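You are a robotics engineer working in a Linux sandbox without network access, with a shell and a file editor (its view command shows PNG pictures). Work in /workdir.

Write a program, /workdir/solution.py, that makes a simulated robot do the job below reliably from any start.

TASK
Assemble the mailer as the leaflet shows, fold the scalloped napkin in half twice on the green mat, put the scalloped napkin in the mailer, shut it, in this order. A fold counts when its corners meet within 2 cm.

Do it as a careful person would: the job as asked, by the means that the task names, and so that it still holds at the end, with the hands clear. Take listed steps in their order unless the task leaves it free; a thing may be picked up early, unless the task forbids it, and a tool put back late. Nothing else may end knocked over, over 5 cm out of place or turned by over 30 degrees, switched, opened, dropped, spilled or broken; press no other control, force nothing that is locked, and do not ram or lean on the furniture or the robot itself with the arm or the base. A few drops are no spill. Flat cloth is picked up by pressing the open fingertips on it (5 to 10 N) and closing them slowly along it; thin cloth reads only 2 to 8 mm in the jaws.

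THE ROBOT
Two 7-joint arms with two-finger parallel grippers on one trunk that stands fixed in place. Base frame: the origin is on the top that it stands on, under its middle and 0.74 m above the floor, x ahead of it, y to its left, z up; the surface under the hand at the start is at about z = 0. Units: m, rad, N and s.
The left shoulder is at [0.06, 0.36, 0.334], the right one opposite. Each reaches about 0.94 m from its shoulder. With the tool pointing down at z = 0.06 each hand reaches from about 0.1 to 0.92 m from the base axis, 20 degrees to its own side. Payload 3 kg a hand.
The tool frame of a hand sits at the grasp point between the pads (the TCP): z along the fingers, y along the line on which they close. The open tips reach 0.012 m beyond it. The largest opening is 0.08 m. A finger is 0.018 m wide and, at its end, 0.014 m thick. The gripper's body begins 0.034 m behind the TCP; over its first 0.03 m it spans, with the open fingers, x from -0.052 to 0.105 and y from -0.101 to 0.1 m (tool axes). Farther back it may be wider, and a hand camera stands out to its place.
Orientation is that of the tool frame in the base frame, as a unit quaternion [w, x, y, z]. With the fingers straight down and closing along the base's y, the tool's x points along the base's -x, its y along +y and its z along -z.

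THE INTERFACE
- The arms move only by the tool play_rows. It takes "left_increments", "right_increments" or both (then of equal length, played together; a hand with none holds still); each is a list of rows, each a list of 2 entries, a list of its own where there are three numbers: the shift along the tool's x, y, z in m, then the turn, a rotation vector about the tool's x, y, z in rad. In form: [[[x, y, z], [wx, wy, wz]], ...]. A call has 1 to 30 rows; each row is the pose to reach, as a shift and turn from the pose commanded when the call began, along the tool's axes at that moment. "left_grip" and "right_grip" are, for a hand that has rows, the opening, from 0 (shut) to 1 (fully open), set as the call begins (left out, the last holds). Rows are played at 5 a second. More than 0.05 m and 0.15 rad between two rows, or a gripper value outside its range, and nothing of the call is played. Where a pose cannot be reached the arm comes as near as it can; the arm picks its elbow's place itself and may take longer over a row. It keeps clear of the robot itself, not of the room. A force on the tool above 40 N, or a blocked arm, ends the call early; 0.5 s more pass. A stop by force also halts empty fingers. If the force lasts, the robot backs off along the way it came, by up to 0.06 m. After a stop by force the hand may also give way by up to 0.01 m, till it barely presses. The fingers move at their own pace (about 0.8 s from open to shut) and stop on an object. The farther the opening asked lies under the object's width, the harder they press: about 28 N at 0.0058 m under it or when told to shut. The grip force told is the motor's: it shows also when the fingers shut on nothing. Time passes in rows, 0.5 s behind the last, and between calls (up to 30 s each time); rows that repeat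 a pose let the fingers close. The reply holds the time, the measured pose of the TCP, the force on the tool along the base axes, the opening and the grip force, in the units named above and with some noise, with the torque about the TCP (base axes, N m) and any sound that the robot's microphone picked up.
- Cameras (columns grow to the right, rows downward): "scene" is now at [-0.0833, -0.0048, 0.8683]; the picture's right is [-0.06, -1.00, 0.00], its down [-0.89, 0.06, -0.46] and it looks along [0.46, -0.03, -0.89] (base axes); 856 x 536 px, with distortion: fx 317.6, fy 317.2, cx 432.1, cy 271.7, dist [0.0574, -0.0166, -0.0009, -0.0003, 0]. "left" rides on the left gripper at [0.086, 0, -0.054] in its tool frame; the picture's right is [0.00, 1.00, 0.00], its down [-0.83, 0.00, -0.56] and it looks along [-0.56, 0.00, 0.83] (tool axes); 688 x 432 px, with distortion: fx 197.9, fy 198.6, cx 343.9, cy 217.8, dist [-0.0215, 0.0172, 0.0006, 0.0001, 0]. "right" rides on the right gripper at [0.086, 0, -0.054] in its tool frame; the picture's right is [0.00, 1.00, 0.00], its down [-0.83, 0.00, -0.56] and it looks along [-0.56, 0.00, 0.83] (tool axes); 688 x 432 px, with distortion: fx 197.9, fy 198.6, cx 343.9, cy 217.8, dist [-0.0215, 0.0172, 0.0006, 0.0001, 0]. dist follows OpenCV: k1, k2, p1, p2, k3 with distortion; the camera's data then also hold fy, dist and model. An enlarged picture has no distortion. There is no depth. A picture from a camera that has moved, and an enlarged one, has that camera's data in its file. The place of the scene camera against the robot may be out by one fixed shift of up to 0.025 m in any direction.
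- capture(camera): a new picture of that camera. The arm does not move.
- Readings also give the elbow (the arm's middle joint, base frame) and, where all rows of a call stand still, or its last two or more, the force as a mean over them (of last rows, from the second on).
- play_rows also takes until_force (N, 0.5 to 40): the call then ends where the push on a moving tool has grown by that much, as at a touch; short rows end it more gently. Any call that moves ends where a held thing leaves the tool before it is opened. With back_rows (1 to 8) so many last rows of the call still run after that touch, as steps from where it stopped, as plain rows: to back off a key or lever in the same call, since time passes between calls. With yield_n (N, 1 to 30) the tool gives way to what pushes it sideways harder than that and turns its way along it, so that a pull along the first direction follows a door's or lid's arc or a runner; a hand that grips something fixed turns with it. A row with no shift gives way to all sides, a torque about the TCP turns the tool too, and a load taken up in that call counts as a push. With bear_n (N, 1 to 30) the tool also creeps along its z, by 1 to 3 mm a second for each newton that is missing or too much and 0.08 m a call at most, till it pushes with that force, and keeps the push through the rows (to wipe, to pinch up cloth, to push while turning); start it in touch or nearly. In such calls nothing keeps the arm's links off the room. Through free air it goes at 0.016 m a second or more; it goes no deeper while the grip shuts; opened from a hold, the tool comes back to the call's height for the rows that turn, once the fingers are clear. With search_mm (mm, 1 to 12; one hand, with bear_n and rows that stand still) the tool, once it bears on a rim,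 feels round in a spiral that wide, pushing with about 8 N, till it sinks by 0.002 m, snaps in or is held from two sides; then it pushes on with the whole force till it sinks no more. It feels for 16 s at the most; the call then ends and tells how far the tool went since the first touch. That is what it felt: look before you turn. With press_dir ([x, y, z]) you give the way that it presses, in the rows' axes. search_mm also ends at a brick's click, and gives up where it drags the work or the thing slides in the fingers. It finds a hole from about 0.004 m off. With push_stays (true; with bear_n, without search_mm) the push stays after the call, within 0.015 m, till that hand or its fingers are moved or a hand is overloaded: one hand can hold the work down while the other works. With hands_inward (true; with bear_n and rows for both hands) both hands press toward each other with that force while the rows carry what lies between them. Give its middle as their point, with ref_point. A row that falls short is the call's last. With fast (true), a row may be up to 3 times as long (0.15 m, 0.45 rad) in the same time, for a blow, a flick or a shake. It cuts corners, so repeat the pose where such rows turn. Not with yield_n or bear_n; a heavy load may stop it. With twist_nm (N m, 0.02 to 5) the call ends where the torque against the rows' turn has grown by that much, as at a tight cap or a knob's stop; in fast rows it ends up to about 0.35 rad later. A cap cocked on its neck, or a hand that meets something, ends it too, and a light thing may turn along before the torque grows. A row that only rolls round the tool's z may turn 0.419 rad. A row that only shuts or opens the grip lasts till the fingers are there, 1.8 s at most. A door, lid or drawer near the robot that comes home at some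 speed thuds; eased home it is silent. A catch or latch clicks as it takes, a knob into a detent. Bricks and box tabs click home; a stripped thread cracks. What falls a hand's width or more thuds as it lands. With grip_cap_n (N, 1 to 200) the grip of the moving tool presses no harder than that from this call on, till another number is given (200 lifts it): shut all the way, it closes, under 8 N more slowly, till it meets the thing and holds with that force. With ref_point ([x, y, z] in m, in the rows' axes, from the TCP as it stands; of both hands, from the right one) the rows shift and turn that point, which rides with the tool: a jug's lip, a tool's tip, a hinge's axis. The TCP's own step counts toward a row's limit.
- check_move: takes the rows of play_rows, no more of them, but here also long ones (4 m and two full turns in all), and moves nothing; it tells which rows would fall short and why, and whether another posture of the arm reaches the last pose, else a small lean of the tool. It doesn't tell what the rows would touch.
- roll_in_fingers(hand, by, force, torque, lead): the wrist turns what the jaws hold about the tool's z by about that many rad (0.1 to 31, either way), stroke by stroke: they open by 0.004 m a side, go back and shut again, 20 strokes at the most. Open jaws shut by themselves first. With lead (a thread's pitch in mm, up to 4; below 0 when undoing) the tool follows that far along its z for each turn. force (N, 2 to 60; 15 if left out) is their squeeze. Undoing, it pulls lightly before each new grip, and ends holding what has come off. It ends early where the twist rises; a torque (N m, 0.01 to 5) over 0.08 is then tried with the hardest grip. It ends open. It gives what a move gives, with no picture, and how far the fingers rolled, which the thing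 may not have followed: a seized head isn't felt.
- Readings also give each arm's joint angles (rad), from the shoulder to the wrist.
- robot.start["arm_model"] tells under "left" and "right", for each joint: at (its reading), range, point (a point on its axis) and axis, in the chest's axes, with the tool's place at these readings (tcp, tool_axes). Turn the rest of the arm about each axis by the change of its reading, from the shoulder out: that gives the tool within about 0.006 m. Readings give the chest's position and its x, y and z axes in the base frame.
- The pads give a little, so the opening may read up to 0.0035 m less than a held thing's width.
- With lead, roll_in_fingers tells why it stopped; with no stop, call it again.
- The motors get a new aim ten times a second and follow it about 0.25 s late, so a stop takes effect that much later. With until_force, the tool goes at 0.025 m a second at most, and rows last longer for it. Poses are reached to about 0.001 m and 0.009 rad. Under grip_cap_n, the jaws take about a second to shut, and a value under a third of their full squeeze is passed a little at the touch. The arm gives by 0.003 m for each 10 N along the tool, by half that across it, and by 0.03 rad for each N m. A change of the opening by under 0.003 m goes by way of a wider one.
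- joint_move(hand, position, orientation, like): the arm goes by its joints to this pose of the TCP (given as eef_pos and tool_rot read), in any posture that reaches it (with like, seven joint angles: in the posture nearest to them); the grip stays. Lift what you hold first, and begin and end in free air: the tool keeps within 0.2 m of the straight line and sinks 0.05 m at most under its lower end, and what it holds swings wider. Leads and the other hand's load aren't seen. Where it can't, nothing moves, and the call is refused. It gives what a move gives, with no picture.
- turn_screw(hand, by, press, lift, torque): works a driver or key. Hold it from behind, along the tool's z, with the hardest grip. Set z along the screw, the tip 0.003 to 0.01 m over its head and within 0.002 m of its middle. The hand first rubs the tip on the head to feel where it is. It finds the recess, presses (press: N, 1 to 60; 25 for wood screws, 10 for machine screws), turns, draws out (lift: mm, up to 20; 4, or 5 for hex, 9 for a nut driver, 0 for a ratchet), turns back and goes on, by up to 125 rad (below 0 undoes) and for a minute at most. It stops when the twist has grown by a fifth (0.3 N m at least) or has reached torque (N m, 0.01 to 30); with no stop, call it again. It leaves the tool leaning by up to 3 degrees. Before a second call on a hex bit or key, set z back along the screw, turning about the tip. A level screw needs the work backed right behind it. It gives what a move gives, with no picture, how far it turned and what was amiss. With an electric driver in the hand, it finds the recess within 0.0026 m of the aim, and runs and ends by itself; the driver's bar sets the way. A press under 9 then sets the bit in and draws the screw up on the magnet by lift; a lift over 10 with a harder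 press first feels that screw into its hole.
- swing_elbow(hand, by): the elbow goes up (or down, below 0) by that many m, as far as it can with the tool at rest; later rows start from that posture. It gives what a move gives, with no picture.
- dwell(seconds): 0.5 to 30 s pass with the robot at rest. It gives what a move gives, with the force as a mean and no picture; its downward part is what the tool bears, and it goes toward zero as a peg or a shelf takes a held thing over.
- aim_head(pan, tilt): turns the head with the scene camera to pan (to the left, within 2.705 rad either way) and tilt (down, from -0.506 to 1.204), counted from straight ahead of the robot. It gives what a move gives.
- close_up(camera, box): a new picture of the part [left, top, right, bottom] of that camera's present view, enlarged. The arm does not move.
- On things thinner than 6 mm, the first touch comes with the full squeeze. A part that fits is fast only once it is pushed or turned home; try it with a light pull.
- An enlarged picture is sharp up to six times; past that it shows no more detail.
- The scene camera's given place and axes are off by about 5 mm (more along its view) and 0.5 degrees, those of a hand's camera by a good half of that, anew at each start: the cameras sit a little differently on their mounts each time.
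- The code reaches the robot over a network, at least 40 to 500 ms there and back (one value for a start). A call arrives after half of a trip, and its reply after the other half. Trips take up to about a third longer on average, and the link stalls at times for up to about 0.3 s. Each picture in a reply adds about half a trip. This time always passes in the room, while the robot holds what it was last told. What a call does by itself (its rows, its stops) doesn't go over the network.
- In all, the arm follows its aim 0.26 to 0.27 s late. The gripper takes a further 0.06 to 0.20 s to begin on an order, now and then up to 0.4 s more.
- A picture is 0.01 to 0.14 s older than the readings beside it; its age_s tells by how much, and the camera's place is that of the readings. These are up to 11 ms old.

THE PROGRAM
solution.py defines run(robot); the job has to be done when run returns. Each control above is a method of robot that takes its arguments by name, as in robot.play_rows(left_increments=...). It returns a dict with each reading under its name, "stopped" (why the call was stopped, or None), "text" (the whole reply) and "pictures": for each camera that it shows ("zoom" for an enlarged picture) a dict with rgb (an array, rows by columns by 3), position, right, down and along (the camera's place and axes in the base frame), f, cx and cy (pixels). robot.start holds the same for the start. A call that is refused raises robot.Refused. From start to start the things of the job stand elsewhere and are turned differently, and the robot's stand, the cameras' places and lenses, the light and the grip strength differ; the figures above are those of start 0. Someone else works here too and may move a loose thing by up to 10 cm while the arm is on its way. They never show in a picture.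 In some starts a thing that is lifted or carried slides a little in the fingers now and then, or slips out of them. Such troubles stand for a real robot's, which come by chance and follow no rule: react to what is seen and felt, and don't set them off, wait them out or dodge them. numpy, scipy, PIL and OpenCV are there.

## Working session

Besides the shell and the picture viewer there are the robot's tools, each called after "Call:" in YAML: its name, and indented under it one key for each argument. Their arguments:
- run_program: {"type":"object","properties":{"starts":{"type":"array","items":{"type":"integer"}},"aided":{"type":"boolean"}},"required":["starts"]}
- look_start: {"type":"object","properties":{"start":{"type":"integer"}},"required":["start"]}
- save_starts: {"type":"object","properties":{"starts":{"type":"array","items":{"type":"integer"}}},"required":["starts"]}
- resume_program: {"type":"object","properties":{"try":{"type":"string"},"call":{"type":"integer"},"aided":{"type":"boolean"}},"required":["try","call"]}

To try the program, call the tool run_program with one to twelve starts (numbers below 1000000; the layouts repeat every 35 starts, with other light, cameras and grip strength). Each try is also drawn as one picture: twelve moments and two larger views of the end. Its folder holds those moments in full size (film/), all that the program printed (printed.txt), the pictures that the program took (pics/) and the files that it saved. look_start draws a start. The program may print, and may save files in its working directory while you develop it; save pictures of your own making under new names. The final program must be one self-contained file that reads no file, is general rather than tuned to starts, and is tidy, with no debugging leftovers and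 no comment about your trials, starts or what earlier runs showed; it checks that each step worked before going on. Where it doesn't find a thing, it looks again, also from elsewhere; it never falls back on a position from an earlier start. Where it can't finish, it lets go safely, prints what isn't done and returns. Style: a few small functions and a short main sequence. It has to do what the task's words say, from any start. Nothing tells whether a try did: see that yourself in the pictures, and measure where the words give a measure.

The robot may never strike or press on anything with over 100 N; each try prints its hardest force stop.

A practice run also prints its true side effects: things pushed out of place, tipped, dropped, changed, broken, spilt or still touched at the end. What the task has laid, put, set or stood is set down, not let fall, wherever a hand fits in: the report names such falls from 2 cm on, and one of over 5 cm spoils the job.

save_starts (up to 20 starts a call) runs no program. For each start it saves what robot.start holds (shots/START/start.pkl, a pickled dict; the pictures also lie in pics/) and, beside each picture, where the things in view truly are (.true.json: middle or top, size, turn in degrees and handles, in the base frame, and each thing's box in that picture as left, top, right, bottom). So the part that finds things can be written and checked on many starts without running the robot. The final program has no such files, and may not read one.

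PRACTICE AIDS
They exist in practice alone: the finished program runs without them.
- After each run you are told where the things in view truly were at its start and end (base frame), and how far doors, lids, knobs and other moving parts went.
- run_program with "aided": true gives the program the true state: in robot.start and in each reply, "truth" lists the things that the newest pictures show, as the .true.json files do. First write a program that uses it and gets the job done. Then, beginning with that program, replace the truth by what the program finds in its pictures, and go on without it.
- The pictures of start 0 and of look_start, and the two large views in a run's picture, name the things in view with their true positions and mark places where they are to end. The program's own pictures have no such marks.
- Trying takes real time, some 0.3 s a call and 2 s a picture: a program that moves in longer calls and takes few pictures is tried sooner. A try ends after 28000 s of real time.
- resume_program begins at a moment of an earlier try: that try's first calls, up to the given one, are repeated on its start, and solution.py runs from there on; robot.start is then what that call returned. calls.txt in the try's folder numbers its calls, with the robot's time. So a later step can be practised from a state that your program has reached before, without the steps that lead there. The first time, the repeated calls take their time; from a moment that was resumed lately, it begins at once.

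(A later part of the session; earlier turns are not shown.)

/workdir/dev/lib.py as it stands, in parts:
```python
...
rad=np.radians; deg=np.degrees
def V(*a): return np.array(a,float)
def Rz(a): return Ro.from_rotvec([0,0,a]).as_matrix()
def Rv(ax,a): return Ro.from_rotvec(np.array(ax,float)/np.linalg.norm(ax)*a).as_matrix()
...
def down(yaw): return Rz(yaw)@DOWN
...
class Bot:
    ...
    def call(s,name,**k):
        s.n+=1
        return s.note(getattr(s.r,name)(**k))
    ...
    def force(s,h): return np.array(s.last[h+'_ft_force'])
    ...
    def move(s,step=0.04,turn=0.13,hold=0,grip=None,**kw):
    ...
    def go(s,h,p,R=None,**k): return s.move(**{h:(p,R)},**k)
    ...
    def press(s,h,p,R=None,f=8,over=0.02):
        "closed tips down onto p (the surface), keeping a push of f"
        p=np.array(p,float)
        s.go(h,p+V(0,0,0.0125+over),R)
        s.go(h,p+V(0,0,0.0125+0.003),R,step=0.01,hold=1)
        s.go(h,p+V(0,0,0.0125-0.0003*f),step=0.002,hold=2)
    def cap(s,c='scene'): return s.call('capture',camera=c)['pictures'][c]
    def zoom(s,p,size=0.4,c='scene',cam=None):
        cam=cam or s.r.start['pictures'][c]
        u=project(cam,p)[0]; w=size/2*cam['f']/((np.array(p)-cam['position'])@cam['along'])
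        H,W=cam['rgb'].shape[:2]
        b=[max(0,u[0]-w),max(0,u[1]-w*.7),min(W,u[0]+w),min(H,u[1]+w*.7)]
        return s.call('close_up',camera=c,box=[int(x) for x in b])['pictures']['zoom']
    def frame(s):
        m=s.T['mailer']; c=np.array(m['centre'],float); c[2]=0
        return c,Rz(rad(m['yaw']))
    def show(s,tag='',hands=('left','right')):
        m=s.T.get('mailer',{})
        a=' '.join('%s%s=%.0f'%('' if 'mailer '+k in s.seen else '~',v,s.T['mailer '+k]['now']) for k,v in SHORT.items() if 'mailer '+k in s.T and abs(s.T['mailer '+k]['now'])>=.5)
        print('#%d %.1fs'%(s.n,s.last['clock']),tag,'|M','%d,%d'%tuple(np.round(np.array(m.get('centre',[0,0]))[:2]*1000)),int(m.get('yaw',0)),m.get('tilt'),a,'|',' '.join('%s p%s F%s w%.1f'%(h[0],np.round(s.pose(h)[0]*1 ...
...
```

```bash
cd /workdir; ls; ls dev; cat dev/lib.py
```

```text
dev
pics
runs
shots
solution.py
start0
e1.py
e2.py
e3.py
e4.py
e5.py
lib.py
m.py
mk.sh
p.sh
import numpy as np, cv2
from scipy.spatial.transform import Rotation as Ro
np.set_printoptions(precision=4,suppress=True,linewidth=200)
rad=np.radians; deg=np.degrees
def V(*a): return np.array(a,float)
def Rz(a): return Ro.from_rotvec([0,0,a]).as_matrix()
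def Rv(ax,a): return Ro.from_rotvec(np.array(ax,float)/np.linalg.norm(ax)*a).as_matrix()
DOWN=np.diag([-1.,1,-1])
def down(yaw): return Rz(yaw)@DOWN
def q2R(q): return Ro.from_quat([q[1],q[2],q[3],q[0]]).as_matrix()
def R2q(R):
    q=Ro.from_matrix(R).as_quat(); return [float(q[3]),float(q[0]),float(q[1]),float(q[2])]
SHORT={'front wall':'F','back wall':'B','left front ear':'lfe','right front ear':'rfe','left back ear':'lbe','right back ear':'rbe','left outer wall':'lo','left wall top':'lt','left inner wall':'li','right outer wall':'ro','right wall top':'rt','right inner wall':'ri','lid':'lid','left lid wing':'lw','right lid wing':'rw','tuck flap':'tk'}
class Bot:
    def __init__(s,robot):
        s.r=robot; s.last=robot.start; s.cmd={}; s.T={}; s.n=0
        s.note(robot.start)
        for h in('left','right'): s.sync(h)
    def note(s,r):
        if 'left_eef_pos' in r: s.last=r
        if r.get('truth'):
            s.seen=set()
            for t in r['truth']: s.T[t['name']]=t; s.seen.add(t['name'])
        return r
    def call(s,name,**k):
        s.n+=1
        return s.note(getattr(s.r,name)(**k))
    def pose(s,h): return np.array(s.last[h+'_eef_pos']),q2R(s.last[h+'_tool_rot'])
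    def force(s,h): return np.array(s.last[h+'_ft_force'])
    def sync(s,h): s.cmd[h]=s.pose(h)
    def jmove(s,h,p,R,**k):
        r=s.call('joint_move',hand=h,position=list(map(float,p)),orientation=R2q(R),**k)
        if r['stopped']: print('STOP',r['stopped'])
        s.sync(h); return r
    def move(s,step=0.04,turn=0.13,hold=0,grip=None,**kw):
        "left=[(p,R),..], right=[...]"
        paths={h:kw.pop(h) for h in('left','right') if h in kw}
        paths={h:[s.cmd[h]]+[(np.array(p,float),s.cmd[h][1] if R is None else R) for p,R in (w if isinstance(w,list) else [w])] for h,w in paths.items()}
        rows={h:[] for h in paths}
        for i in range(len(next(iter(paths.values())))-1):
            n=1
            for w in paths.values():
                n=max(n,np.linalg.norm(w[i+1][0]-w[i][0])/step,Ro.from_matrix(w[i][1].T@w[i+1][1]).magnitude()/turn)
            n=int(np.ceil(n-1e-9))
            for h,w in paths.items():
                rv=Ro.from_matrix(w[i][1].T@w[i+1][1]).as_rotvec()
                for t in np.arange(1,n+1)/n: rows[h].append((w[i][0]+t*(w[i+1][0]-w[i][0]),w[i][1]@Ro.from_rotvec(rv*t).as_matrix()))
        for h in rows: rows[h]+=[rows[h][-1]]*hold
        N=len(next(iter(rows.values())))
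        for a in range(0,N,30):
            k=dict(kw)
            for h in rows:
                p0,R0=s.cmd[h]
                k[h+'_increments']=[[(R0.T@(p-p0)).tolist(),Ro.from_matrix(R0.T@R).as_rotvec().tolist()] for p,R in rows[h][a:a+30]]
                if grip is not None and a==0:
                    g=grip[h] if isinstance(grip,dict) else grip
                    k[h+'_grip']=float(np.clip(g/0.08,0,1))
            r=s.call('play_rows',**k)
            odd=r['stopped'] or 'bear_n' in kw or 'yield_n' in kw
            for h in rows:
                if odd: s.sync(h)
                else: s.cmd[h]=rows[h][a:a+30][-1]
            extra=[l for l in r['text'].split('\n') if not l.startswith(('clock','left','right','chest','head','stops so far'))]
            if extra: print('   #%d'%s.n,' | '.join(extra).replace('the force on the tool changed by as much as was asked; the commanded pose now lies on the row\'s line, as far along as the tool got','touch')[:200])
            if r['stopped']: break
        return r
    def go(s,h,p,R=None,**k): return s.move(**{h:(p,R)},**k)
    def grip(s,h,w,hold=3,**k): return s.move(**{h:s.cmd[h]},grip=w,hold=hold,**k)
    def press(s,h,p,R=None,f=8,over=0.02):
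        "closed tips down onto p (the surface), keeping a push of f"
        p=np.array(p,float)
        s.go(h,p+V(0,0,0.0125+over),R)
        s.go(h,p+V(0,0,0.0125+0.003),R,step=0.01,hold=1)
        s.go(h,p+V(0,0,0.0125-0.0003*f),step=0.002,hold=2)
    def cap(s,c='scene'): return s.call('capture',camera=c)['pictures'][c]
    def zoom(s,p,size=0.4,c='scene',cam=None):
        cam=cam or s.r.start['pictures'][c]
        u=project(cam,p)[0]; w=size/2*cam['f']/((np.array(p)-cam['position'])@cam['along'])
        H,W=cam['rgb'].shape[:2]
        b=[max(0,u[0]-w),max(0,u[1]-w*.7),min(W,u[0]+w),min(H,u[1]+w*.7)]
        return s.call('close_up',camera=c,box=[int(x) for x in b])['pictures']['zoom']
    def frame(s):
        m=s.T['mailer']; c=np.array(m['centre'],float); c[2]=0
        return c,Rz(rad(m['yaw']))
    def show(s,tag='',hands=('left','right')):
        m=s.T.get('mailer',{})
        a=' '.join('%s%s=%.0f'%('' if 'mailer '+k in s.seen else '~',v,s.T['mailer '+k]['now']) for k,v in SHORT.items() if 'mailer '+k in s.T and abs(s.T['mailer '+k]['now'])>=.5)
        print('#%d %.1fs'%(s.n,s.last['clock']),tag,'|M','%d,%d'%tuple(np.round(np.array(m.get('centre',[0,0]))[:2]*1000)),int(m.get('yaw',0)),m.get('tilt'),a,'|',' '.join('%s p%s F%s w%.1f'%(h[0],np.round(s.pose(h)[0]*1000,1),s.force(h),1000*s.last[h+'_gripper_width']) for h in hands))
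def project(cam,P):
    P=np.atleast_2d(P)-np.array(cam['position']); z=P@np.array(cam['along'])
    x=P@np.array(cam['right'])/z; y=P@np.array(cam['down'])/z
    if 'dist' in cam:
        k1,k2,p1,p2,k3=cam['dist']; r=x*x+y*y; g=1+r*(k1+r*(k2+r*k3))
        x,y=x*g+2*p1*x*y+p2*(r+2*x*x),y*g+p1*(r+2*y*y)+2*p2*x*y
    return np.c_[cam['cx']+cam['f']*x,cam['cy']+cam.get('fy',cam['f'])*y]
def loadpic(path):
    import json
    c=json.load(open(path[:-4]+'.json')); c={k:(np.array(v) if isinstance(v,list) else v) for k,v in c.items()}
    c['rgb']=cv2.imread(path)[:,:,::-1].copy(); return c
def ortho(cam,o,ex,ey,xr,yr,res):
    xs=np.arange(xr[0],xr[1],res); ys=np.arange(yr[1],yr[0],-res); X,Y=np.meshgrid(xs,ys)
    P=np.array(o)+X.reshape(-1,1)*ex+Y.reshape(-1,1)*ey
    u=project(cam,P).astype(np.float32).reshape(*X.shape,2)
    return cv2.remap(cam['rgb'],u[...,0],u[...,1],cv2.INTER_CUBIC)
```

```bash
cd /workdir; cat dev/e4.py; cat dev/e5.py; cat dev/mk.sh dev/p.sh dev/m.py; ls runs
```

```text
def run(robot):
    b=Bot(robot)
    c,M=b.frame(); M=Rz(rad(173.6)); W=lambda x,y,z:c+M@V(x,y,z)
    yaw=rad(173.6-180)
    Rr=Rv(M[:,0],rad(-10))@down(yaw+np.pi/2)
    Rl=down(yaw-np.pi/2)
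    b.move(right=(W(0,0.1,0.1),Rr),left=(W(0.0,-0.16,0.30),Rl),grip=0)
    b.press('right',W(0.02,0.045,0.004),f=18); b.show('hold')
    b.go('left',W(0.025,-0.148,0.03))
    b.go('left',W(0.025,-0.148,0.0126),hold=2,step=0.005); b.show('up')
    d=(Rl.T@M[:,1]).tolist()
    b.go('left',W(0.025,-0.144,0.0126),hold=4,step=0.002,bear_n=5,press_dir=d); b.show('edge')
    b.go('left',b.cmd['left'][0],hold=3,bear_n=9,press_dir=d); b.show('edge')
    L=0.047
    arc=lambda a:M@V(0,L*(1-np.cos(rad(a)))-0.0015*np.sin(rad(a)),L*np.sin(rad(a)))
    p=b.cmd['left'][0]
    b.move(left=[(p+arc(a),None) for a in (8,16,24)]); b.show('arc')
    b.zoom(W(0,-0.1,0.03),0.4)
    b.show('arc')
    if b.T['mailer front wall']['now']<5: return
    for a in (32,40,48):
        b.go('left',p+arc(a)); b.show('arc')
    def wait(n=2):
        for i in range(n):
            b.call('dwell',seconds=3**(i+1)); b.show('wait',[])
    b.go('left',W(0.025,-0.15,0.045),step=0.01); b.show('off',['left'])
    if b.T['mailer front wall']['now']<10: return
    Rr=Rv(M[:,0],rad(-25))@down(yaw+np.pi/2)
    b.go('right',W(0,0.05,0.04));b.press('right',W(0,0.06,0.005),Rr,f=15); b.show('hold')
    b.go('left',W(0.025,-0.14,0.035))
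    for y,z in ((-0.115,0.05),(-0.096,0.045),(-0.085,0.04),(-0.075,0.04),(-0.065,0.035)):
        b.go('left',W(0.025,y,z),step=0.006,hold=8); b.show('push',['left'])
        b.go('left',W(0.025,-0.135,0.045),step=0.01); b.show('off',[])
    wait(3)
    b.cap()
def run(robot):
    b=Bot(robot)
    c,M=b.frame(); M=Rz(rad(173.6)); W=lambda x,y,z:c+M@V(x,y,z)
    h='right'; Z=V(0,0,1)
    u=-M[:,1]; o=W(0,-0.0865,0.003)-M[:,0]*0.025; L=0.0475
    R0=down(rad(173.6-180)); k=np.cross(u,Z)
    def pose(phi,w,d,sink):
        eb=u*np.cos(phi)+Z*np.sin(phi); zt=u*np.sin(phi)-Z*np.cos(phi)
        A=o-u*d-Z*sink
        if phi<0: A=A+Z*0.0133*-np.sin(phi)
        return A+eb*(w/2+0.0133)-0.0124*zt, Rv(k,phi)@R0
    d=0.0933-L-0.002
    p,R=pose(rad(-1),0.08,d,0)
    b.go(h,p+Z*0.03,R); b.go(h,p+Z*0.002,step=0.01,hold=1); b.go(h,p-Z*0.0095,step=0.002,hold=2); b.show('down',[h]); print(b.last[h+'_torque'])
    b.go(h,p-Z*0.0095-u*0.001,step=0.002,hold=2); b.show('in',[h]); print(b.last[h+'_torque'])
    b.grip(h,0,hold=0,grip_cap_n=12); b.show('shut',[h]); print(b.last[h+'_gripper_force'],b.last[h+'_torque'])
    w0=b.last[h+'_gripper_width']; d0=w0+0.0133-L
    dA=d+0.001-(0.08-w0)/2
    wf=lambda t:d0*np.cos(t)+np.sqrt(L*L-(d0*np.sin(t))**2)-0.0133
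    b.move(right=[pose(rad(a),wf(rad(a)),dA,0.0095) for a in (4,10,16,22)],turn=0.15); b.show('tilt w%.4f g%.1f T%.2f'%(wf(rad(22)),b.last[h+'_gripper_force'],b.last[h+'_torque'][0]),[h])
    b.zoom(W(0,-0.1,0.03),0.4)
    b.go(h,b.cmd[h][0]+Z*0.012,grip=0.08); b.show('open',[h])
    b.go(h,b.cmd[h][0]+Z*0.06+u*0.01); b.show('off',[h])
#!/bin/bash
# usage: mk.sh file...  -> solution.py = lib + files
cd /workdir; cat dev/lib.py "$@" > solution.py
#!/bin/bash
# print the newest run's log
d=$(ls -d /workdir/runs/* | sort -V | tail -1); echo $d; cat $d/printed.txt | cut -c1-${1:-230}; ls $d/pics | grep png | tr '\n' ' '
import sys,glob,re,os
from PIL import Image,ImageDraw
# m.py [run-number] cols width pattern... -> /tmp/a.png
a=sys.argv[1:]
runs=sorted(glob.glob('/workdir/runs/*'),key=lambda d:int(os.path.basename(d).split('_')[0]))
d=runs[-1]
if a[0].startswith('r'):
    d=[r for r in runs if int(os.path.basename(r).split('_')[0])==int(a[0][1:])][0]; a=a[1:]
cols,w=int(a[0]),int(a[1]); fs=[]
for p in a[2:]:
    fs+=sorted(glob.glob(f'{d}/{p}' if '/' in p or p.endswith('.png') else f'{d}/pics/*{p}*.png'))
ims=[Image.open(f).convert('RGB') for f in fs]
ims=[i.resize((w,int(i.height*w/i.width)),Image.LANCZOS) for i in ims]
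h=max(i.height for i in ims); W=Image.new('RGB',(cols*w,h*((len(ims)+cols-1)//cols)))
for k,(i,f) in enumerate(zip(ims,fs)):
    i=i.point(lambda v:255*(v/255)**0.75); ImageDraw.Draw(i).text((3,3),os.path.basename(f),fill=(255,255,0)); W.paste(i,((k%cols)*w,(k//cols)*h))
W.save('/tmp/a.png'); print(d,len(fs))
003_start13
004_start13
005_start12
006_start12
007_start12
008_start12
009_start12
010_start11
011_start12
012_start12
013_start12
014_start12
015_start12
016_start12
017_start12
018_start12
019_start12
```

View /workdir/start0/pics/000_scene.png

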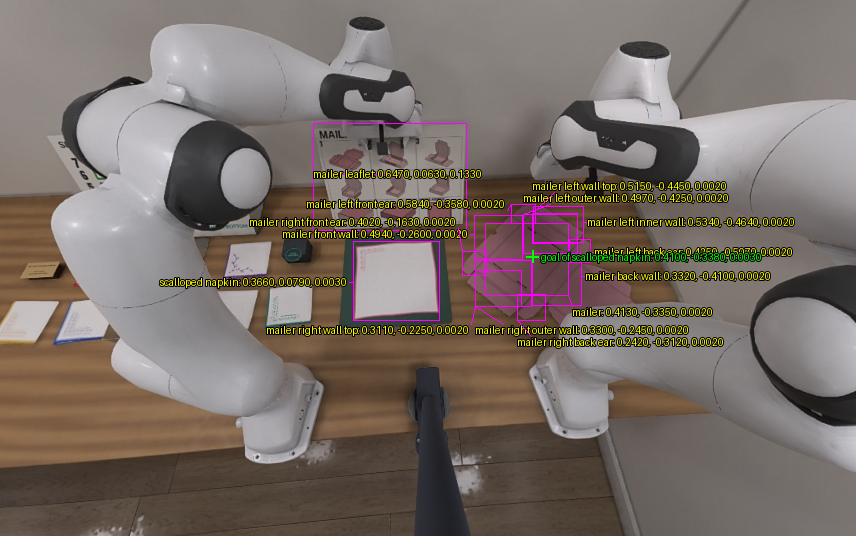

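```bash
cd /workdir; ls pics start0/pics shots/12 shots/12/pics runs/019_start12 runs/019_start12/pics; cat shots/12/pics/*scene*.true.json | head -c 6000
```

```text
pics:

runs/019_start12:
calls.txt
film
film.png
pics
printed.txt
solution.py

runs/019_start12/pics:
000_left.json
000_left.png
000_right.json
000_right.png
000_scene.json
000_scene.png
013_zoom.json
013_zoom.png

shots/12:
pics
start.pkl

shots/12/pics:
000_left.json
000_left.png
000_left.true.json
000_right.json
000_right.png
000_right.true.json
000_scene.json
000_scene.png
000_scene.true.json

start0/pics:
000_left.json
000_left.png
000_right.json
000_right.png
000_scene.json
000_scene.png
{"time_s": 0.0, "things": [{"name": "mailer", "centre": [0.408, -0.252, 0.002], "size": [0.196, 0.173, 0.003], "yaw": 174.0, "tilt": 0, "foot_top_z": [0.0, 0.003], "box": [461, 225, 532, 287]}, {"name": "scalloped napkin", "centre": [0.366, 0.179, 0.003], "corners": [[0.237, 0.301, 0.004], [0.243, 0.056, 0.004], [0.49, 0.061, 0.004], [0.484, 0.305, 0.004]], "top_z": 0.004, "own_corners": [[0.237, 0.301, 0.004], [0.243, 0.056, 0.004], [0.49, 0.061, 0.004], [0.484, 0.305, 0.004]], "lies_open": 1.0, "box": [285, 240, 386, 336]}, {"name": "green mat", "top": [0.37, 0.18, 0.003], "size": [0.316, 0.316], "yaw": -90.0}, {"name": "mailer inside", "top": [0.408, -0.256, 0.003], "size": [0.152, 0.146], "yaw": 174.0}, {"name": "mailer leaflet", "centre": [0.639, 0.206, 0.133], "size": [0.42, 0.193, 0.265], "yaw": -88.0, "tilt": 0, "foot_top_z": [0.0, 0.265], "box": [206, 103, 402, 238]}, {"name": "mailer left outer wall", "centre": [0.53, -0.265, 0.002], "moves": "turns", "axis": [-0.11, -0.99, 0.0], "pivot": [0.506, -0.263, 0.002], "now": 0.0, "shut_open": [90.0, 0.0], "box": [461, 211, 523, 225]}, {"name": "mailer back wall",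 "centre": [0.396, -0.362, 0.002], "moves": "turns", "axis": [-0.99, 0.11, 0.0], "pivot": [0.399, -0.338, 0.002], "now": -0.0, "shut_open": [90.0, 0.0], "box": [523, 225, 550, 286]}, {"name": "mailer left wall top", "centre": [0.557, -0.269, 0.002], "moves": "turns", "axis": [-0.11, -0.99, 0.0], "pivot": [0.554, -0.268, 0.002], "now": 0.0, "shut_open": [90.0, 0.0], "box": [462, 210, 520, 211]}, {"name": "mailer front wall", "centre": [0.421, -0.142, 0.002], "moves": "turns", "axis": [0.99, -0.11, 0.0], "pivot": [0.418, -0.166, 0.002], "now": 0.0, "shut_open": [90.0, 0.0], "box": [446, 226, 465, 286]}, {"name": "mailer left back ear", "centre": [0.529, -0.375, 0.002], "handles": [[0.565, -0.375, 0.002]], "moves": "turns", "axis": [-0.11, -0.99, 0.0], "pivot": [0.49, -0.373, 0.002], "now": 0.0, "shut_open": [90.0, 0.0], "box": [520, 202, 539, 226]}, {"name": "mailer left inner wall", "centre": [0.584, -0.271, 0.002], "handles": [[0.6, -0.273, 0.002]], "moves": "turns", "axis": [-0.11, -0.99, 0.0], "pivot": [0.561, -0.269, 0.002], "now": 0.0, "shut_open": [90.0, 0.0], "box": [462, 196, 520, 210]}, {"name": "mailer left front ear", "centre": [0.553, -0.158, 0.002], "handles": [[0.588, -0.166, 0.002]], "moves": "turns", "axis": [-0.11, -0.99, 0.0], "pivot": [0.515, -0.152, 0.002], "now": -0.0, "shut_open": [90.0, 0.0], "box": [446, 203, 461, 226]}, {"name": "mailer right outer wall", "centre": [0.287, -0.238, 0.002], "moves": "turns", "axis": [0.11, 0.99, 0.0], "pivot": [0.311, -0.241, 0.002], "now": 0.0, "shut_open": [90.0, 0.0], "box": [465, 287, 534, 304]}, {"name": "mailer right wall top", "centre": [0.259, -0.235, 0.002], "moves": "turns", "axis": [0.11, 0.99, 0.0], "pivot": [0.263, -0.236, 0.002], "now": 0.0, "shut_open": [90.0, 0.0], "box": [467, 303, 533, 306]}, {"name":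 "mailer right back ear", "centre": [0.263, -0.346, 0.002], "handles": [[0.228, -0.338, 0.002]], "moves": "turns", "axis": [0.11, 0.99, 0.0], "pivot": [0.302, -0.352, 0.002], "now": 0.0, "shut_open": [90.0, 0.0], "box": [532, 285, 551, 315]}, {"name": "mailer right front ear", "centre": [0.287, -0.128, 0.002], "handles": [[0.252, -0.129, 0.002]], "moves": "turns", "axis": [0.11, 0.99, 0.0], "pivot": [0.326, -0.131, 0.002], "now": -0.0, "shut_open": [90.0, 0.0], "box": [447, 285, 465, 315]}]}
```

```bash
cd /workdir; cat > /tmp/q.py <<'E'
import pickle,json,numpy as np
np.set_printoptions(precision=4,suppress=True,linewidth=200)
s=pickle.load(open('shots/12/start.pkl','rb'))
print(json.dumps(s['arm_model']['right']))
for i in range(35):
    T={t['name']:t for t in json.load(open(f'shots/{i}/pics/000_scene.true.json'))['things']}
    m=np.array(T['green mat']['top'][:2]); 
    l=T.get('mailer leaflet'); b=T.get('mailer')
    s=pickle.load(open(f'shots/{i}/start.pkl','rb'))
    print(i,m,'leaf',np.array(l['centre'][:2])-m if l else None,l and l['yaw'],'box',np.array(b['centre'][:2])-m if b else None,b and b['yaw']%360,np.round(s['left_eef_pos'],2),np.round(s['right_eef_pos'],2))
E
python3 /tmp/q.py
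```

```text
{"at": [0.08412, -0.47927, 0.14434, 2.53457, 0.07522, 1.08333, 0.17663], "range": [[-2.86234, 2.86234], [-1.72788, 1.72788], [-2.86234, 2.86234], [0.10472, 3.03687], [-2.86234, 2.86234], [-0.57596, 3.12414], [-3.64774, 2.07694]], "point": [[0.06, -0.36, 0.0], [0.06, -0.36, 0.0], [-0.0852, -0.3722, 0.2804], [-0.014, -0.3543, 0.3181], [0.3568, -0.2817, 0.2109], [0.3568, -0.2817, 0.2109], [0.4434, -0.2662, 0.1039]], "axis": [[0.0, 0.0, 1.0], [-0.084, 0.9965, 0.0], [-0.4594, -0.0387, 0.8874], [-0.2103, 0.9754, -0.0663], [0.8697, 0.1556, -0.4685], [-0.1761, 0.9844, 0.0], [-0.0001, 0.0, -1.0]], "slides": [false, false, false, false, false, false, false], "tcp": [0.4434, -0.2662, 0.0039], "tool_axes": [[-1.0, -0.0004, 0.0001], [-0.0004, 1.0, 0.0], [-0.0001, 0.0, -1.0]]}
0 [0.37 0.08] leaf [ 0.277 -0.017] -90.0 box [ 0.043 -0.415] 133.0 [0.65 0.08 0.25] [ 0.43 -0.35  0.31]
1 [0.37 0.03] leaf [0.258 0.043] -91.0 box [-0.056 -0.458] 114.0 [ 0.55 -0.08  0.27] [ 0.36 -0.39  0.34]
2 [0.37 0.18] leaf [0.258 0.043] -88.0 box [-0.041 -0.408] 70.0 [0.57 0.25 0.25] [ 0.45 -0.28  0.25]
3 [0.37 0.18] leaf [0.272 0.015] -91.0 box [-0.071 -0.375] 82.0 [0.51 0.25 0.28] [ 0.48 -0.26  0.27]
4 [0.32 0.13] leaf [ 0.274 -0.012] -89.0 box [-0.046 -0.41 ] 204.0 [0.56 0.07 0.28] [ 0.54 -0.37  0.29]
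5 [0.37 0.13] leaf [0.27  0.001] -88.0 box [-0.084 -0.374] 181.0 [0.63 0.2  0.31] [ 0.56 -0.39  0.29]
6 [0.32 0.08] leaf [ 0.279 -0.07 ] -90.0 box [-0.057 -0.372] 84.0 [0.49 0.01 0.3 ] [ 0.44 -0.35  0.32]
7 [0.32 0.13] leaf [0.262 0.039] -87.0 box [ 0.032 -0.408] 118.0 [0.57 0.15 0.28] [ 0.49 -0.35  0.3 ]
8 [0.37 0.23] leaf [0.261 0.012] -88.0 box [ 0.024 -0.439] 87.0 [0.61 0.34 0.29] [ 0.53 -0.25  0.24]
9 [0.32 0.13] leaf [ 0.268 -0.004] -91.0 box [ 0.017 -0.494] 120.0 [0.6  0.04 0.29] [ 0.45 -0.5   0.31]
10 [0.37 0.18] leaf [0.264 0.047] -87.0 box [ 0.02  -0.428] 137.0 [0.63 0.23 0.23] [ 0.48 -0.29  0.28]
11 [0.32 0.13] leaf [ 0.26  -0.013] -91.0 box [-0.057 -0.4  ] 79.0 [0.55 0.08 0.32] [ 0.47 -0.35  0.29]
12 [0.37 0.18] leaf [0.269 0.026] -88.0 box [ 0.038 -0.432] 174.0 [0.56 0.19 0.34] [ 0.44 -0.27  0.34]
13 [0.32 0.13] leaf [0.264 0.044] -89.0 box [ 0.034 -0.369] 221.0 [0.62 0.14 0.33] [ 0.52 -0.34  0.25]
14 [0.37 0.18] leaf [0.272 0.073] -90.0 box [-0.073 -0.43 ] 250.0 [0.5  0.17 0.33] [ 0.6  -0.26  0.32]
15 [0.37 0.08] leaf [0.271 0.029] -89.0 box [ 0.063 -0.432] 233.0 [0.6  0.05 0.29] [ 0.42 -0.45  0.33]
16 [0.37 0.18] leaf [0.261 0.016] -87.0 box [ 0.034 -0.449] 135.0 [0.63 0.21 0.3 ] [ 0.59 -0.28  0.27]
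17 [0.32 0.13] leaf [0.263 0.049] -86.0 box [ 0.018 -0.38 ] 145.0 [0.61 0.09 0.34] [ 0.58 -0.34  0.26]
18 [0.37 0.18] leaf [0.257 0.019] -89.0 box [-0.029 -0.468] 156.0 [0.55 0.09 0.32] [ 0.55 -0.38  0.25]
19 [0.37 0.08] leaf [0.273 0.03 ] -90.0 box [-0.113 -0.401] 233.0 [ 0.6  -0.04  0.31] [ 0.52 -0.43  0.23]
20 [0.32 0.03] leaf [0.275 0.022] -90.0 box [-0.027 -0.389] 273.0 [ 0.52 -0.05  0.34] [ 0.45 -0.48  0.34]
21 [0.37 0.08] leaf [0.262 0.028] -90.0 box [-0.13  -0.417] 161.0 [ 0.56 -0.04  0.33] [ 0.4  -0.48  0.27]
22 [0.37 0.28] leaf [0.267 0.004] -89.0 box [-0.129 -0.459] 216.0 [0.52 0.28 0.25] [ 0.6  -0.18  0.28]
23 [0.37 0.18] leaf [0.264 0.072] -87.0 box [-0.115 -0.487] 238.0 [0.55 0.14 0.3 ] [ 0.51 -0.31  0.33]
24 [0.37 0.03] leaf [0.278 0.054] -89.0 box [-0.109 -0.358] 204.0 [0.58 0.01 0.32] [ 0.42 -0.45  0.24]
25 [0.37 0.08] leaf [0.271 0.043] -89.0 box [-0.066 -0.388] 200.0 [0.57 0.1  0.24] [ 0.4  -0.36  0.24]
26 [0.32 0.13] leaf [0.273 0.04 ] -88.0 box [ 0.128 -0.379] 131.0 [0.59 0.12 0.25] [ 0.57 -0.34  0.33]
27 [0.37 0.23] leaf [0.27  0.035] -89.0 box [-0.034 -0.34 ] 179.0 [0.55 0.41 0.34] [ 0.62 -0.18  0.28]
28 [0.37 0.18] leaf [0.272 0.054] -89.0 box [-0.088 -0.48 ] 225.0 [0.61 0.14 0.34] [ 0.6  -0.35  0.33]
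29 [0.37 0.13] leaf [0.259 0.01 ] -89.0 box [-0.035 -0.418] 144.0 [0.53 0.09 0.33] [ 0.55 -0.36  0.33]
30 [0.37 0.18] leaf [0.262 0.067] -86.0 box [-0.095 -0.454] 94.0 [0.55 0.17 0.31] [ 0.53 -0.37  0.32]
31 [0.37 0.18] leaf [0.271 0.012] -92.0 box [-0.112 -0.463] 161.0 [0.61 0.19 0.34] [ 0.45 -0.31  0.27]
32 [0.37 0.18] leaf [0.267 0.016] -92.0 box [-0.103 -0.479] 223.0 [0.65 0.18 0.24] [ 0.43 -0.29  0.26]
33 [0.37 0.18] leaf [0.264 0.002] -86.0 box [-0.136 -0.404] 292.0 [0.55 0.24 0.33] [ 0.5  -0.29  0.23]
34 [0.32 0.13] leaf [0.263 0.02 ] -87.0 box [ 0.139 -0.395] 118.0 [0.46 0.15 0.24] [ 0.52 -0.41  0.27]
```

```bash
cd /workdir; cat > dev/e6.py <<'E'
def run(robot):
    b=Bot(robot)
    c,M=b.frame(); W=lambda x,y,z:c+M@V(x,y,z); Z=V(0,0,1)
    u=M[:,0]; yaw=np.arctan2(u[1],u[0])
    Rl=down(yaw-np.pi); Rr=down(yaw)
    b.move(right=(W(-0.03,0,0.1),Rr),left=(W(0.22,0,0.12),Rl),grip=0)
    b.press('right',W(-0.03,0,0.003),f=12); b.show('hold')
    b.go('left',W(0.215,0,0.03))
    b.go('left',W(0.215,0,0.0126),hold=2,step=0.005); b.show('up',['left'])
    b.go('left',W(0.209,0,0.0126),hold=6,step=0.002,bear_n=4,press_dir=(Rl.T@-u).tolist()); b.show('edge',['left'])
    L=0.1005
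    arc=lambda a:-u*L*(1-np.cos(rad(a)))+Z*L*np.sin(rad(a))
    a0=0
    for a in (3,6,10,15,20,30,40):
        d=-u*np.cos(rad(a))-Z*np.sin(rad(a))
        b.go('left',b.cmd['left'][0]+arc(a)-arc(a0),step=0.004,hold=3,bear_n=4,press_dir=(Rl.T@d).tolist()); b.show('a%d'%a,['left']); a0=a
        if a>=6 and b.T['mailer right outer wall']['now']<1: break
    b.zoom(W(0.1,0,0.03),0.4)
    b.go('left',b.cmd['left'][0]+u*0.06,step=0.01,hold=2); b.show('off',['left'])
    for i in (1,3,10):
        b.call('dwell',seconds=i); b.show('wait',[])
    b.cap()
E
dev/mk.sh dev/e6.py
```

```text
(no output)
```

Call:
run_program:
  starts: [8]
  aided: true

```text
start 8: the program ran to its end; ended at 42 s after 18 calls; force stops 0; side effects: post box is still touched; picture: runs/020_start8/film.png
truly, at the start (base frame, m): mailer middle [0.394, -0.209, 0.002], turned 87.0 degrees; scalloped napkin middle [0.366, 0.229, 0.003], its own corners [[0.237, 0.351, 0.004], [0.243, 0.106, 0.004], [0.49, 0.111, 0.004], [0.484, 0.355, 0.004]], 100% lying open; green mat top [0.37, 0.23, 0.003], turned -90.0 degrees; mailer inside top [0.39, -0.209, 0.003], turned 87.0 degrees; mailer leaflet middle [0.631, 0.242, 0.133], turned -88.0 degrees; mailer front wall middle [0.505, -0.215, 0.002], turned to 0.0 degrees (shut 90.0, open 0.0); mailer left front ear middle [0.497, -0.349, 0.002], turned to -0.0 degrees (shut 90.0, open 0.0); mailer left outer wall middle [0.388, -0.331, 0.002], turned to 0.0 degrees (shut 90.0, open 0.0); mailer right front ear middle [0.511, -0.081, 0.002], turned to -0.0 degrees (shut 90.0, open 0.0); mailer left wall top middle [0.387, -0.359, 0.002], turned to 0.0 degrees (shut 90.0, open 0.0); mailer left inner wall middle [0.385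, -0.386, 0.002], turned to 0.0 degrees (shut 90.0, open 0.0); mailer right outer wall middle [0.401, -0.087, 0.002], turned to 0.0 degrees (shut 90.0, open 0.0); mailer right wall top middle [0.402, -0.059, 0.002], turned to 0.0 degrees (shut 90.0, open 0.0); mailer back wall middle [0.284, -0.203, 0.002], turned to -0.0 degrees (shut 90.0, open 0.0); mailer right inner wall middle [0.404, -0.033, 0.002], turned to 0.0 degrees (shut 90.0, open 0.0); round seal middle [0.437, 0.525, 0.05], turned -90.0 degrees
truly, at the end (base frame, m): mailer middle [0.395, -0.21, 0.002], turned 87.0 degrees; scalloped napkin middle [0.366, 0.229, 0.003], its own corners [[0.237, 0.351, 0.004], [0.243, 0.106, 0.004], [0.49, 0.111, 0.004], [0.484, 0.355, 0.004]], 100% lying open; green mat top [0.37, 0.23, 0.003], turned -90.0 degrees; mailer inside top [0.391, -0.21, 0.003], turned 87.0 degrees; mailer right inner wall middle [0.405, -0.034, 0.002], turned to 0.5 degrees (shut 90.0, open 0.0); mailer left outer wall middle [0.388, -0.332, 0.002], turned to 0.0 degrees (shut 90.0, open 0.0); mailer front wall middle [0.505, -0.216, 0.002], turned to 0.0 degrees (shut 90.0, open 0.0); mailer right wall top middle [0.403, -0.06, 0.002], turned to 0.2 degrees (shut 90.0, open 0.0); mailer back wall middle [0.284, -0.204, 0.002], turned to 0.0 degrees (shut 90.0, open 0.0); mailer left wall top middle [0.387, -0.36, 0.002], turned to -0.0 degrees (shut 90.0, open 0.0); mailer right outer wall middle [0.402, -0.088, 0.002], turned to 0.0 degrees (shut 90.0, open 0.0); mailer left inner wall middle [0.385, -0.387, 0.002], turned to -0.0 degrees (shut 90.0, open 0.0); mailer left back ear middle [0.279, -0.338, 0.002], turned to 0.0 degrees (shut 90.0, open 0.0); mailer left front ear middle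 [0.497, -0.35, 0.002], turned to 0.0 degrees (shut 90.0, open 0.0); mailer right front ear middle [0.511, -0.082, 0.002], turned to -0.0 degrees (shut 90.0, open 0.0); mailer right back ear middle [0.293, -0.07, 0.002], turned to 0.0 degrees (shut 90.0, open 0.0)
truly, parts that move: mailer front wall turns from 90 (shut) to 0 (open) degrees: 0 at the start, 0 to 0 on the way, 0 at the end; mailer left front ear turns from 90 (shut) to 0 (open) degrees: -0 at the start, -0 to -0 on the way, 0 at the end; mailer left outer wall turns from 90 (shut) to 0 (open) degrees: 0 at the start, 0 to 0 on the way, 0 at the end; mailer right front ear turns from 90 (shut) to 0 (open) degrees: -0 at the start, -0 to -0 on the way, -0 at the end; mailer left wall top turns from 90 (shut) to 0 (open) degrees: 0 at the start, 0 to 0 on the way, -0 at the end; mailer left inner wall turns from 90 (shut) to 0 (open) degrees: 0 at the start, 0 to 0 on the way, -0 at the end; mailer right outer wall turns from 90 (shut) to 0 (open) degrees: 0 at the start, 0 to 8 on the way, 0 at the end; mailer right wall top turns from 90 (shut) to 0 (open) degrees: 0 at the start, 0 to 5.8 on the way, 0.2 at the end
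#4 7.6s hold |M 395,-209 87 0  | l p[405.6  10.  120.9] F[0.5 0.5 0.3] w0.2 r p[ 392.6 -239.3   15.4] F[-2.  -1.9  9. ] w0.0
#6 10.8s up |M 395,-209 87 0  | l p[407.    4.4  12.3] F[-0.4  0.9  1.1] w0.2
#7 13.3s edge |M 395,-210 87 0  | l p[406.9  -2.4  12.3] F[1.8 5.4 2.1] w0.2
#8 15.1s a3 |M 395,-210 87 0 ro=2 rt=1 | l p[406.3  -2.5  17.5] F[0.9 3.3 0.3] w0.2
#9 16.8s a6 |M 395,-210 87 0 ro=4 rt=2 ri=2 | l p[406.3  -3.2  22.9] F[0.5 4.6 0.9] w0.2
#10 18.6s a10 |M 395,-210 87 0 ro=6 rt=4 ri=3 | l p[406.7  -4.   29.7] F[1.  5.2 0.4] w0.2
#11 20.5s a15 |M 395,-210 87 0 ro=8 rt=6 ri=5 | l p[406.3  -6.4  38. ] F[-0.5  5.4  0.9] w0.2
#12 22.4s a20 |M 395,-210 87 0 ri=0 | l p[405.5 -14.2  45.1] F[0.  0.7 0.1] w0.2
#14 25.0s off |M 395,-210 87 0 ri=0 | l p[409.5  46.3  44.6] F[0.1 0.3 0.2] w0.2
#15 26.7s wait |M 395,-210 87 0 ri=0 | 
#16 30.4s wait |M 395,-210 87 0 ri=0 | 
#17 41.1s wait |M 395,-210 87 0 ri=0 |
```

```bash
cd /workdir; dev/p.sh
```

```text
/workdir/runs/020_start8
#4 7.6s hold |M 395,-209 87 0  | l p[405.6  10.  120.9] F[0.5 0.5 0.3] w0.2 r p[ 392.6 -239.3   15.4] F[-2.  -1.9  9. ] w0.0
#6 10.8s up |M 395,-209 87 0  | l p[407.    4.4  12.3] F[-0.4  0.9  1.1] w0.2
#7 13.3s edge |M 395,-210 87 0  | l p[406.9  -2.4  12.3] F[1.8 5.4 2.1] w0.2
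#8 15.1s a3 |M 395,-210 87 0 ro=2 rt=1 | l p[406.3  -2.5  17.5] F[0.9 3.3 0.3] w0.2
#9 16.8s a6 |M 395,-210 87 0 ro=4 rt=2 ri=2 | l p[406.3  -3.2  22.9] F[0.5 4.6 0.9] w0.2
#10 18.6s a10 |M 395,-210 87 0 ro=6 rt=4 ri=3 | l p[406.7  -4.   29.7] F[1.  5.2 0.4] w0.2
#11 20.5s a15 |M 395,-210 87 0 ro=8 rt=6 ri=5 | l p[406.3  -6.4  38. ] F[-0.5  5.4  0.9] w0.2
#12 22.4s a20 |M 395,-210 87 0 ri=0 | l p[405.5 -14.2  45.1] F[0.  0.7 0.1] w0.2
#14 25.0s off |M 395,-210 87 0 ri=0 | l p[409.5  46.3  44.6] F[0.1 0.3 0.2] w0.2
#15 26.7s wait |M 395,-210 87 0 ri=0 | 
#16 30.4s wait |M 395,-210 87 0 ri=0 | 
#17 41.1s wait |M 395,-210 87 0 ri=0 | 
000_left.png 000_right.png 000_scene.png 017_zoom.png 024_scene.png 
```

```bash
cd /workdir
sed -i "s/'%s%s=%.0f'%/'%s%s=%.1f'%/" dev/lib.py
cat > dev/e7.py <<'E'
def run(robot):
    b=Bot(robot)
    c,M=b.frame(); M=Rz(rad(173.6)); W=lambda x,y,z:c+M@V(x,y,z); Z=V(0,0,1)
    u=-M[:,1]; yaw=np.arctan2(u[1],u[0]); e=np.cross(Z,u)
    Rl=down(yaw-np.pi); Rr=down(yaw)
    b.move(right=(W(0,0.07,0.1),Rr),left=(W(0,-0.16,0.30),Rl),grip=0.08)
    b.press('right',W(0,0.07,0.003),f=14); b.show('hold')
    F=lambda:b.T['mailer front wall']['now']
    def touch(N):
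        b.go('left',W(0,-0.148,0.03),Rl)
        b.go('left',W(0,-0.148,0.0126),hold=1,step=0.005)
        b.go('left',W(0,-0.144,0.0126),hold=7,step=0.002,bear_n=N,press_dir=(Rl.T@-u).tolist()); b.show('edge',['left']); print(b.last['left_torque'])
        return b.cmd['left'][0]
    for N in (5,10):
        p=touch(N)
        b.go('left',p+Z*0.005-u*(0.0003+N*0.00015)); t0=b.last['clock']; s='%.1f'%F()
        for i in range(6):
            b.call('dwell',seconds=0.5); s+=' [%.1f] %.1f F%s'%(b.last['clock']-t0,F(),b.force('left')[1:])
        print(s)
        b.go('left',p+u*0.01+Z*0.005)
    p=touch(6)
    def pose(h1,i1,h2,i2):
        "heights and advances of the two tips"
        R=Rv(Z,(i1-i2)/0.093)@Rv(u,(h1-h2)/0.093)@Rl
        tip=p-Z*0.0124+Z*((h1+h2)/2+abs(h1-h2)*0.07)-u*(i1+i2)/2
        return tip-R[:,2]*0.0124,R
    b.move(left=[pose(0,0.001,0,-0.002),pose(0.004,0.0013,0,-0.002),pose(0.008,0.002,0,-0.001),pose(0.008,0.0015,0,0.003),pose(0.006,-0.001,0,0.003)]); b.show('gait',['left'])
    for i in range(3):
        b.call('dwell',seconds=0.5); b.show('w',['left'])
    b.zoom(W(0,-0.1,0.03),0.4)
    b.go('left',p+u*0.01+Z*0.02,Rl)
E
dev/mk.sh dev/e7.py
```

```text
(no output)
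```

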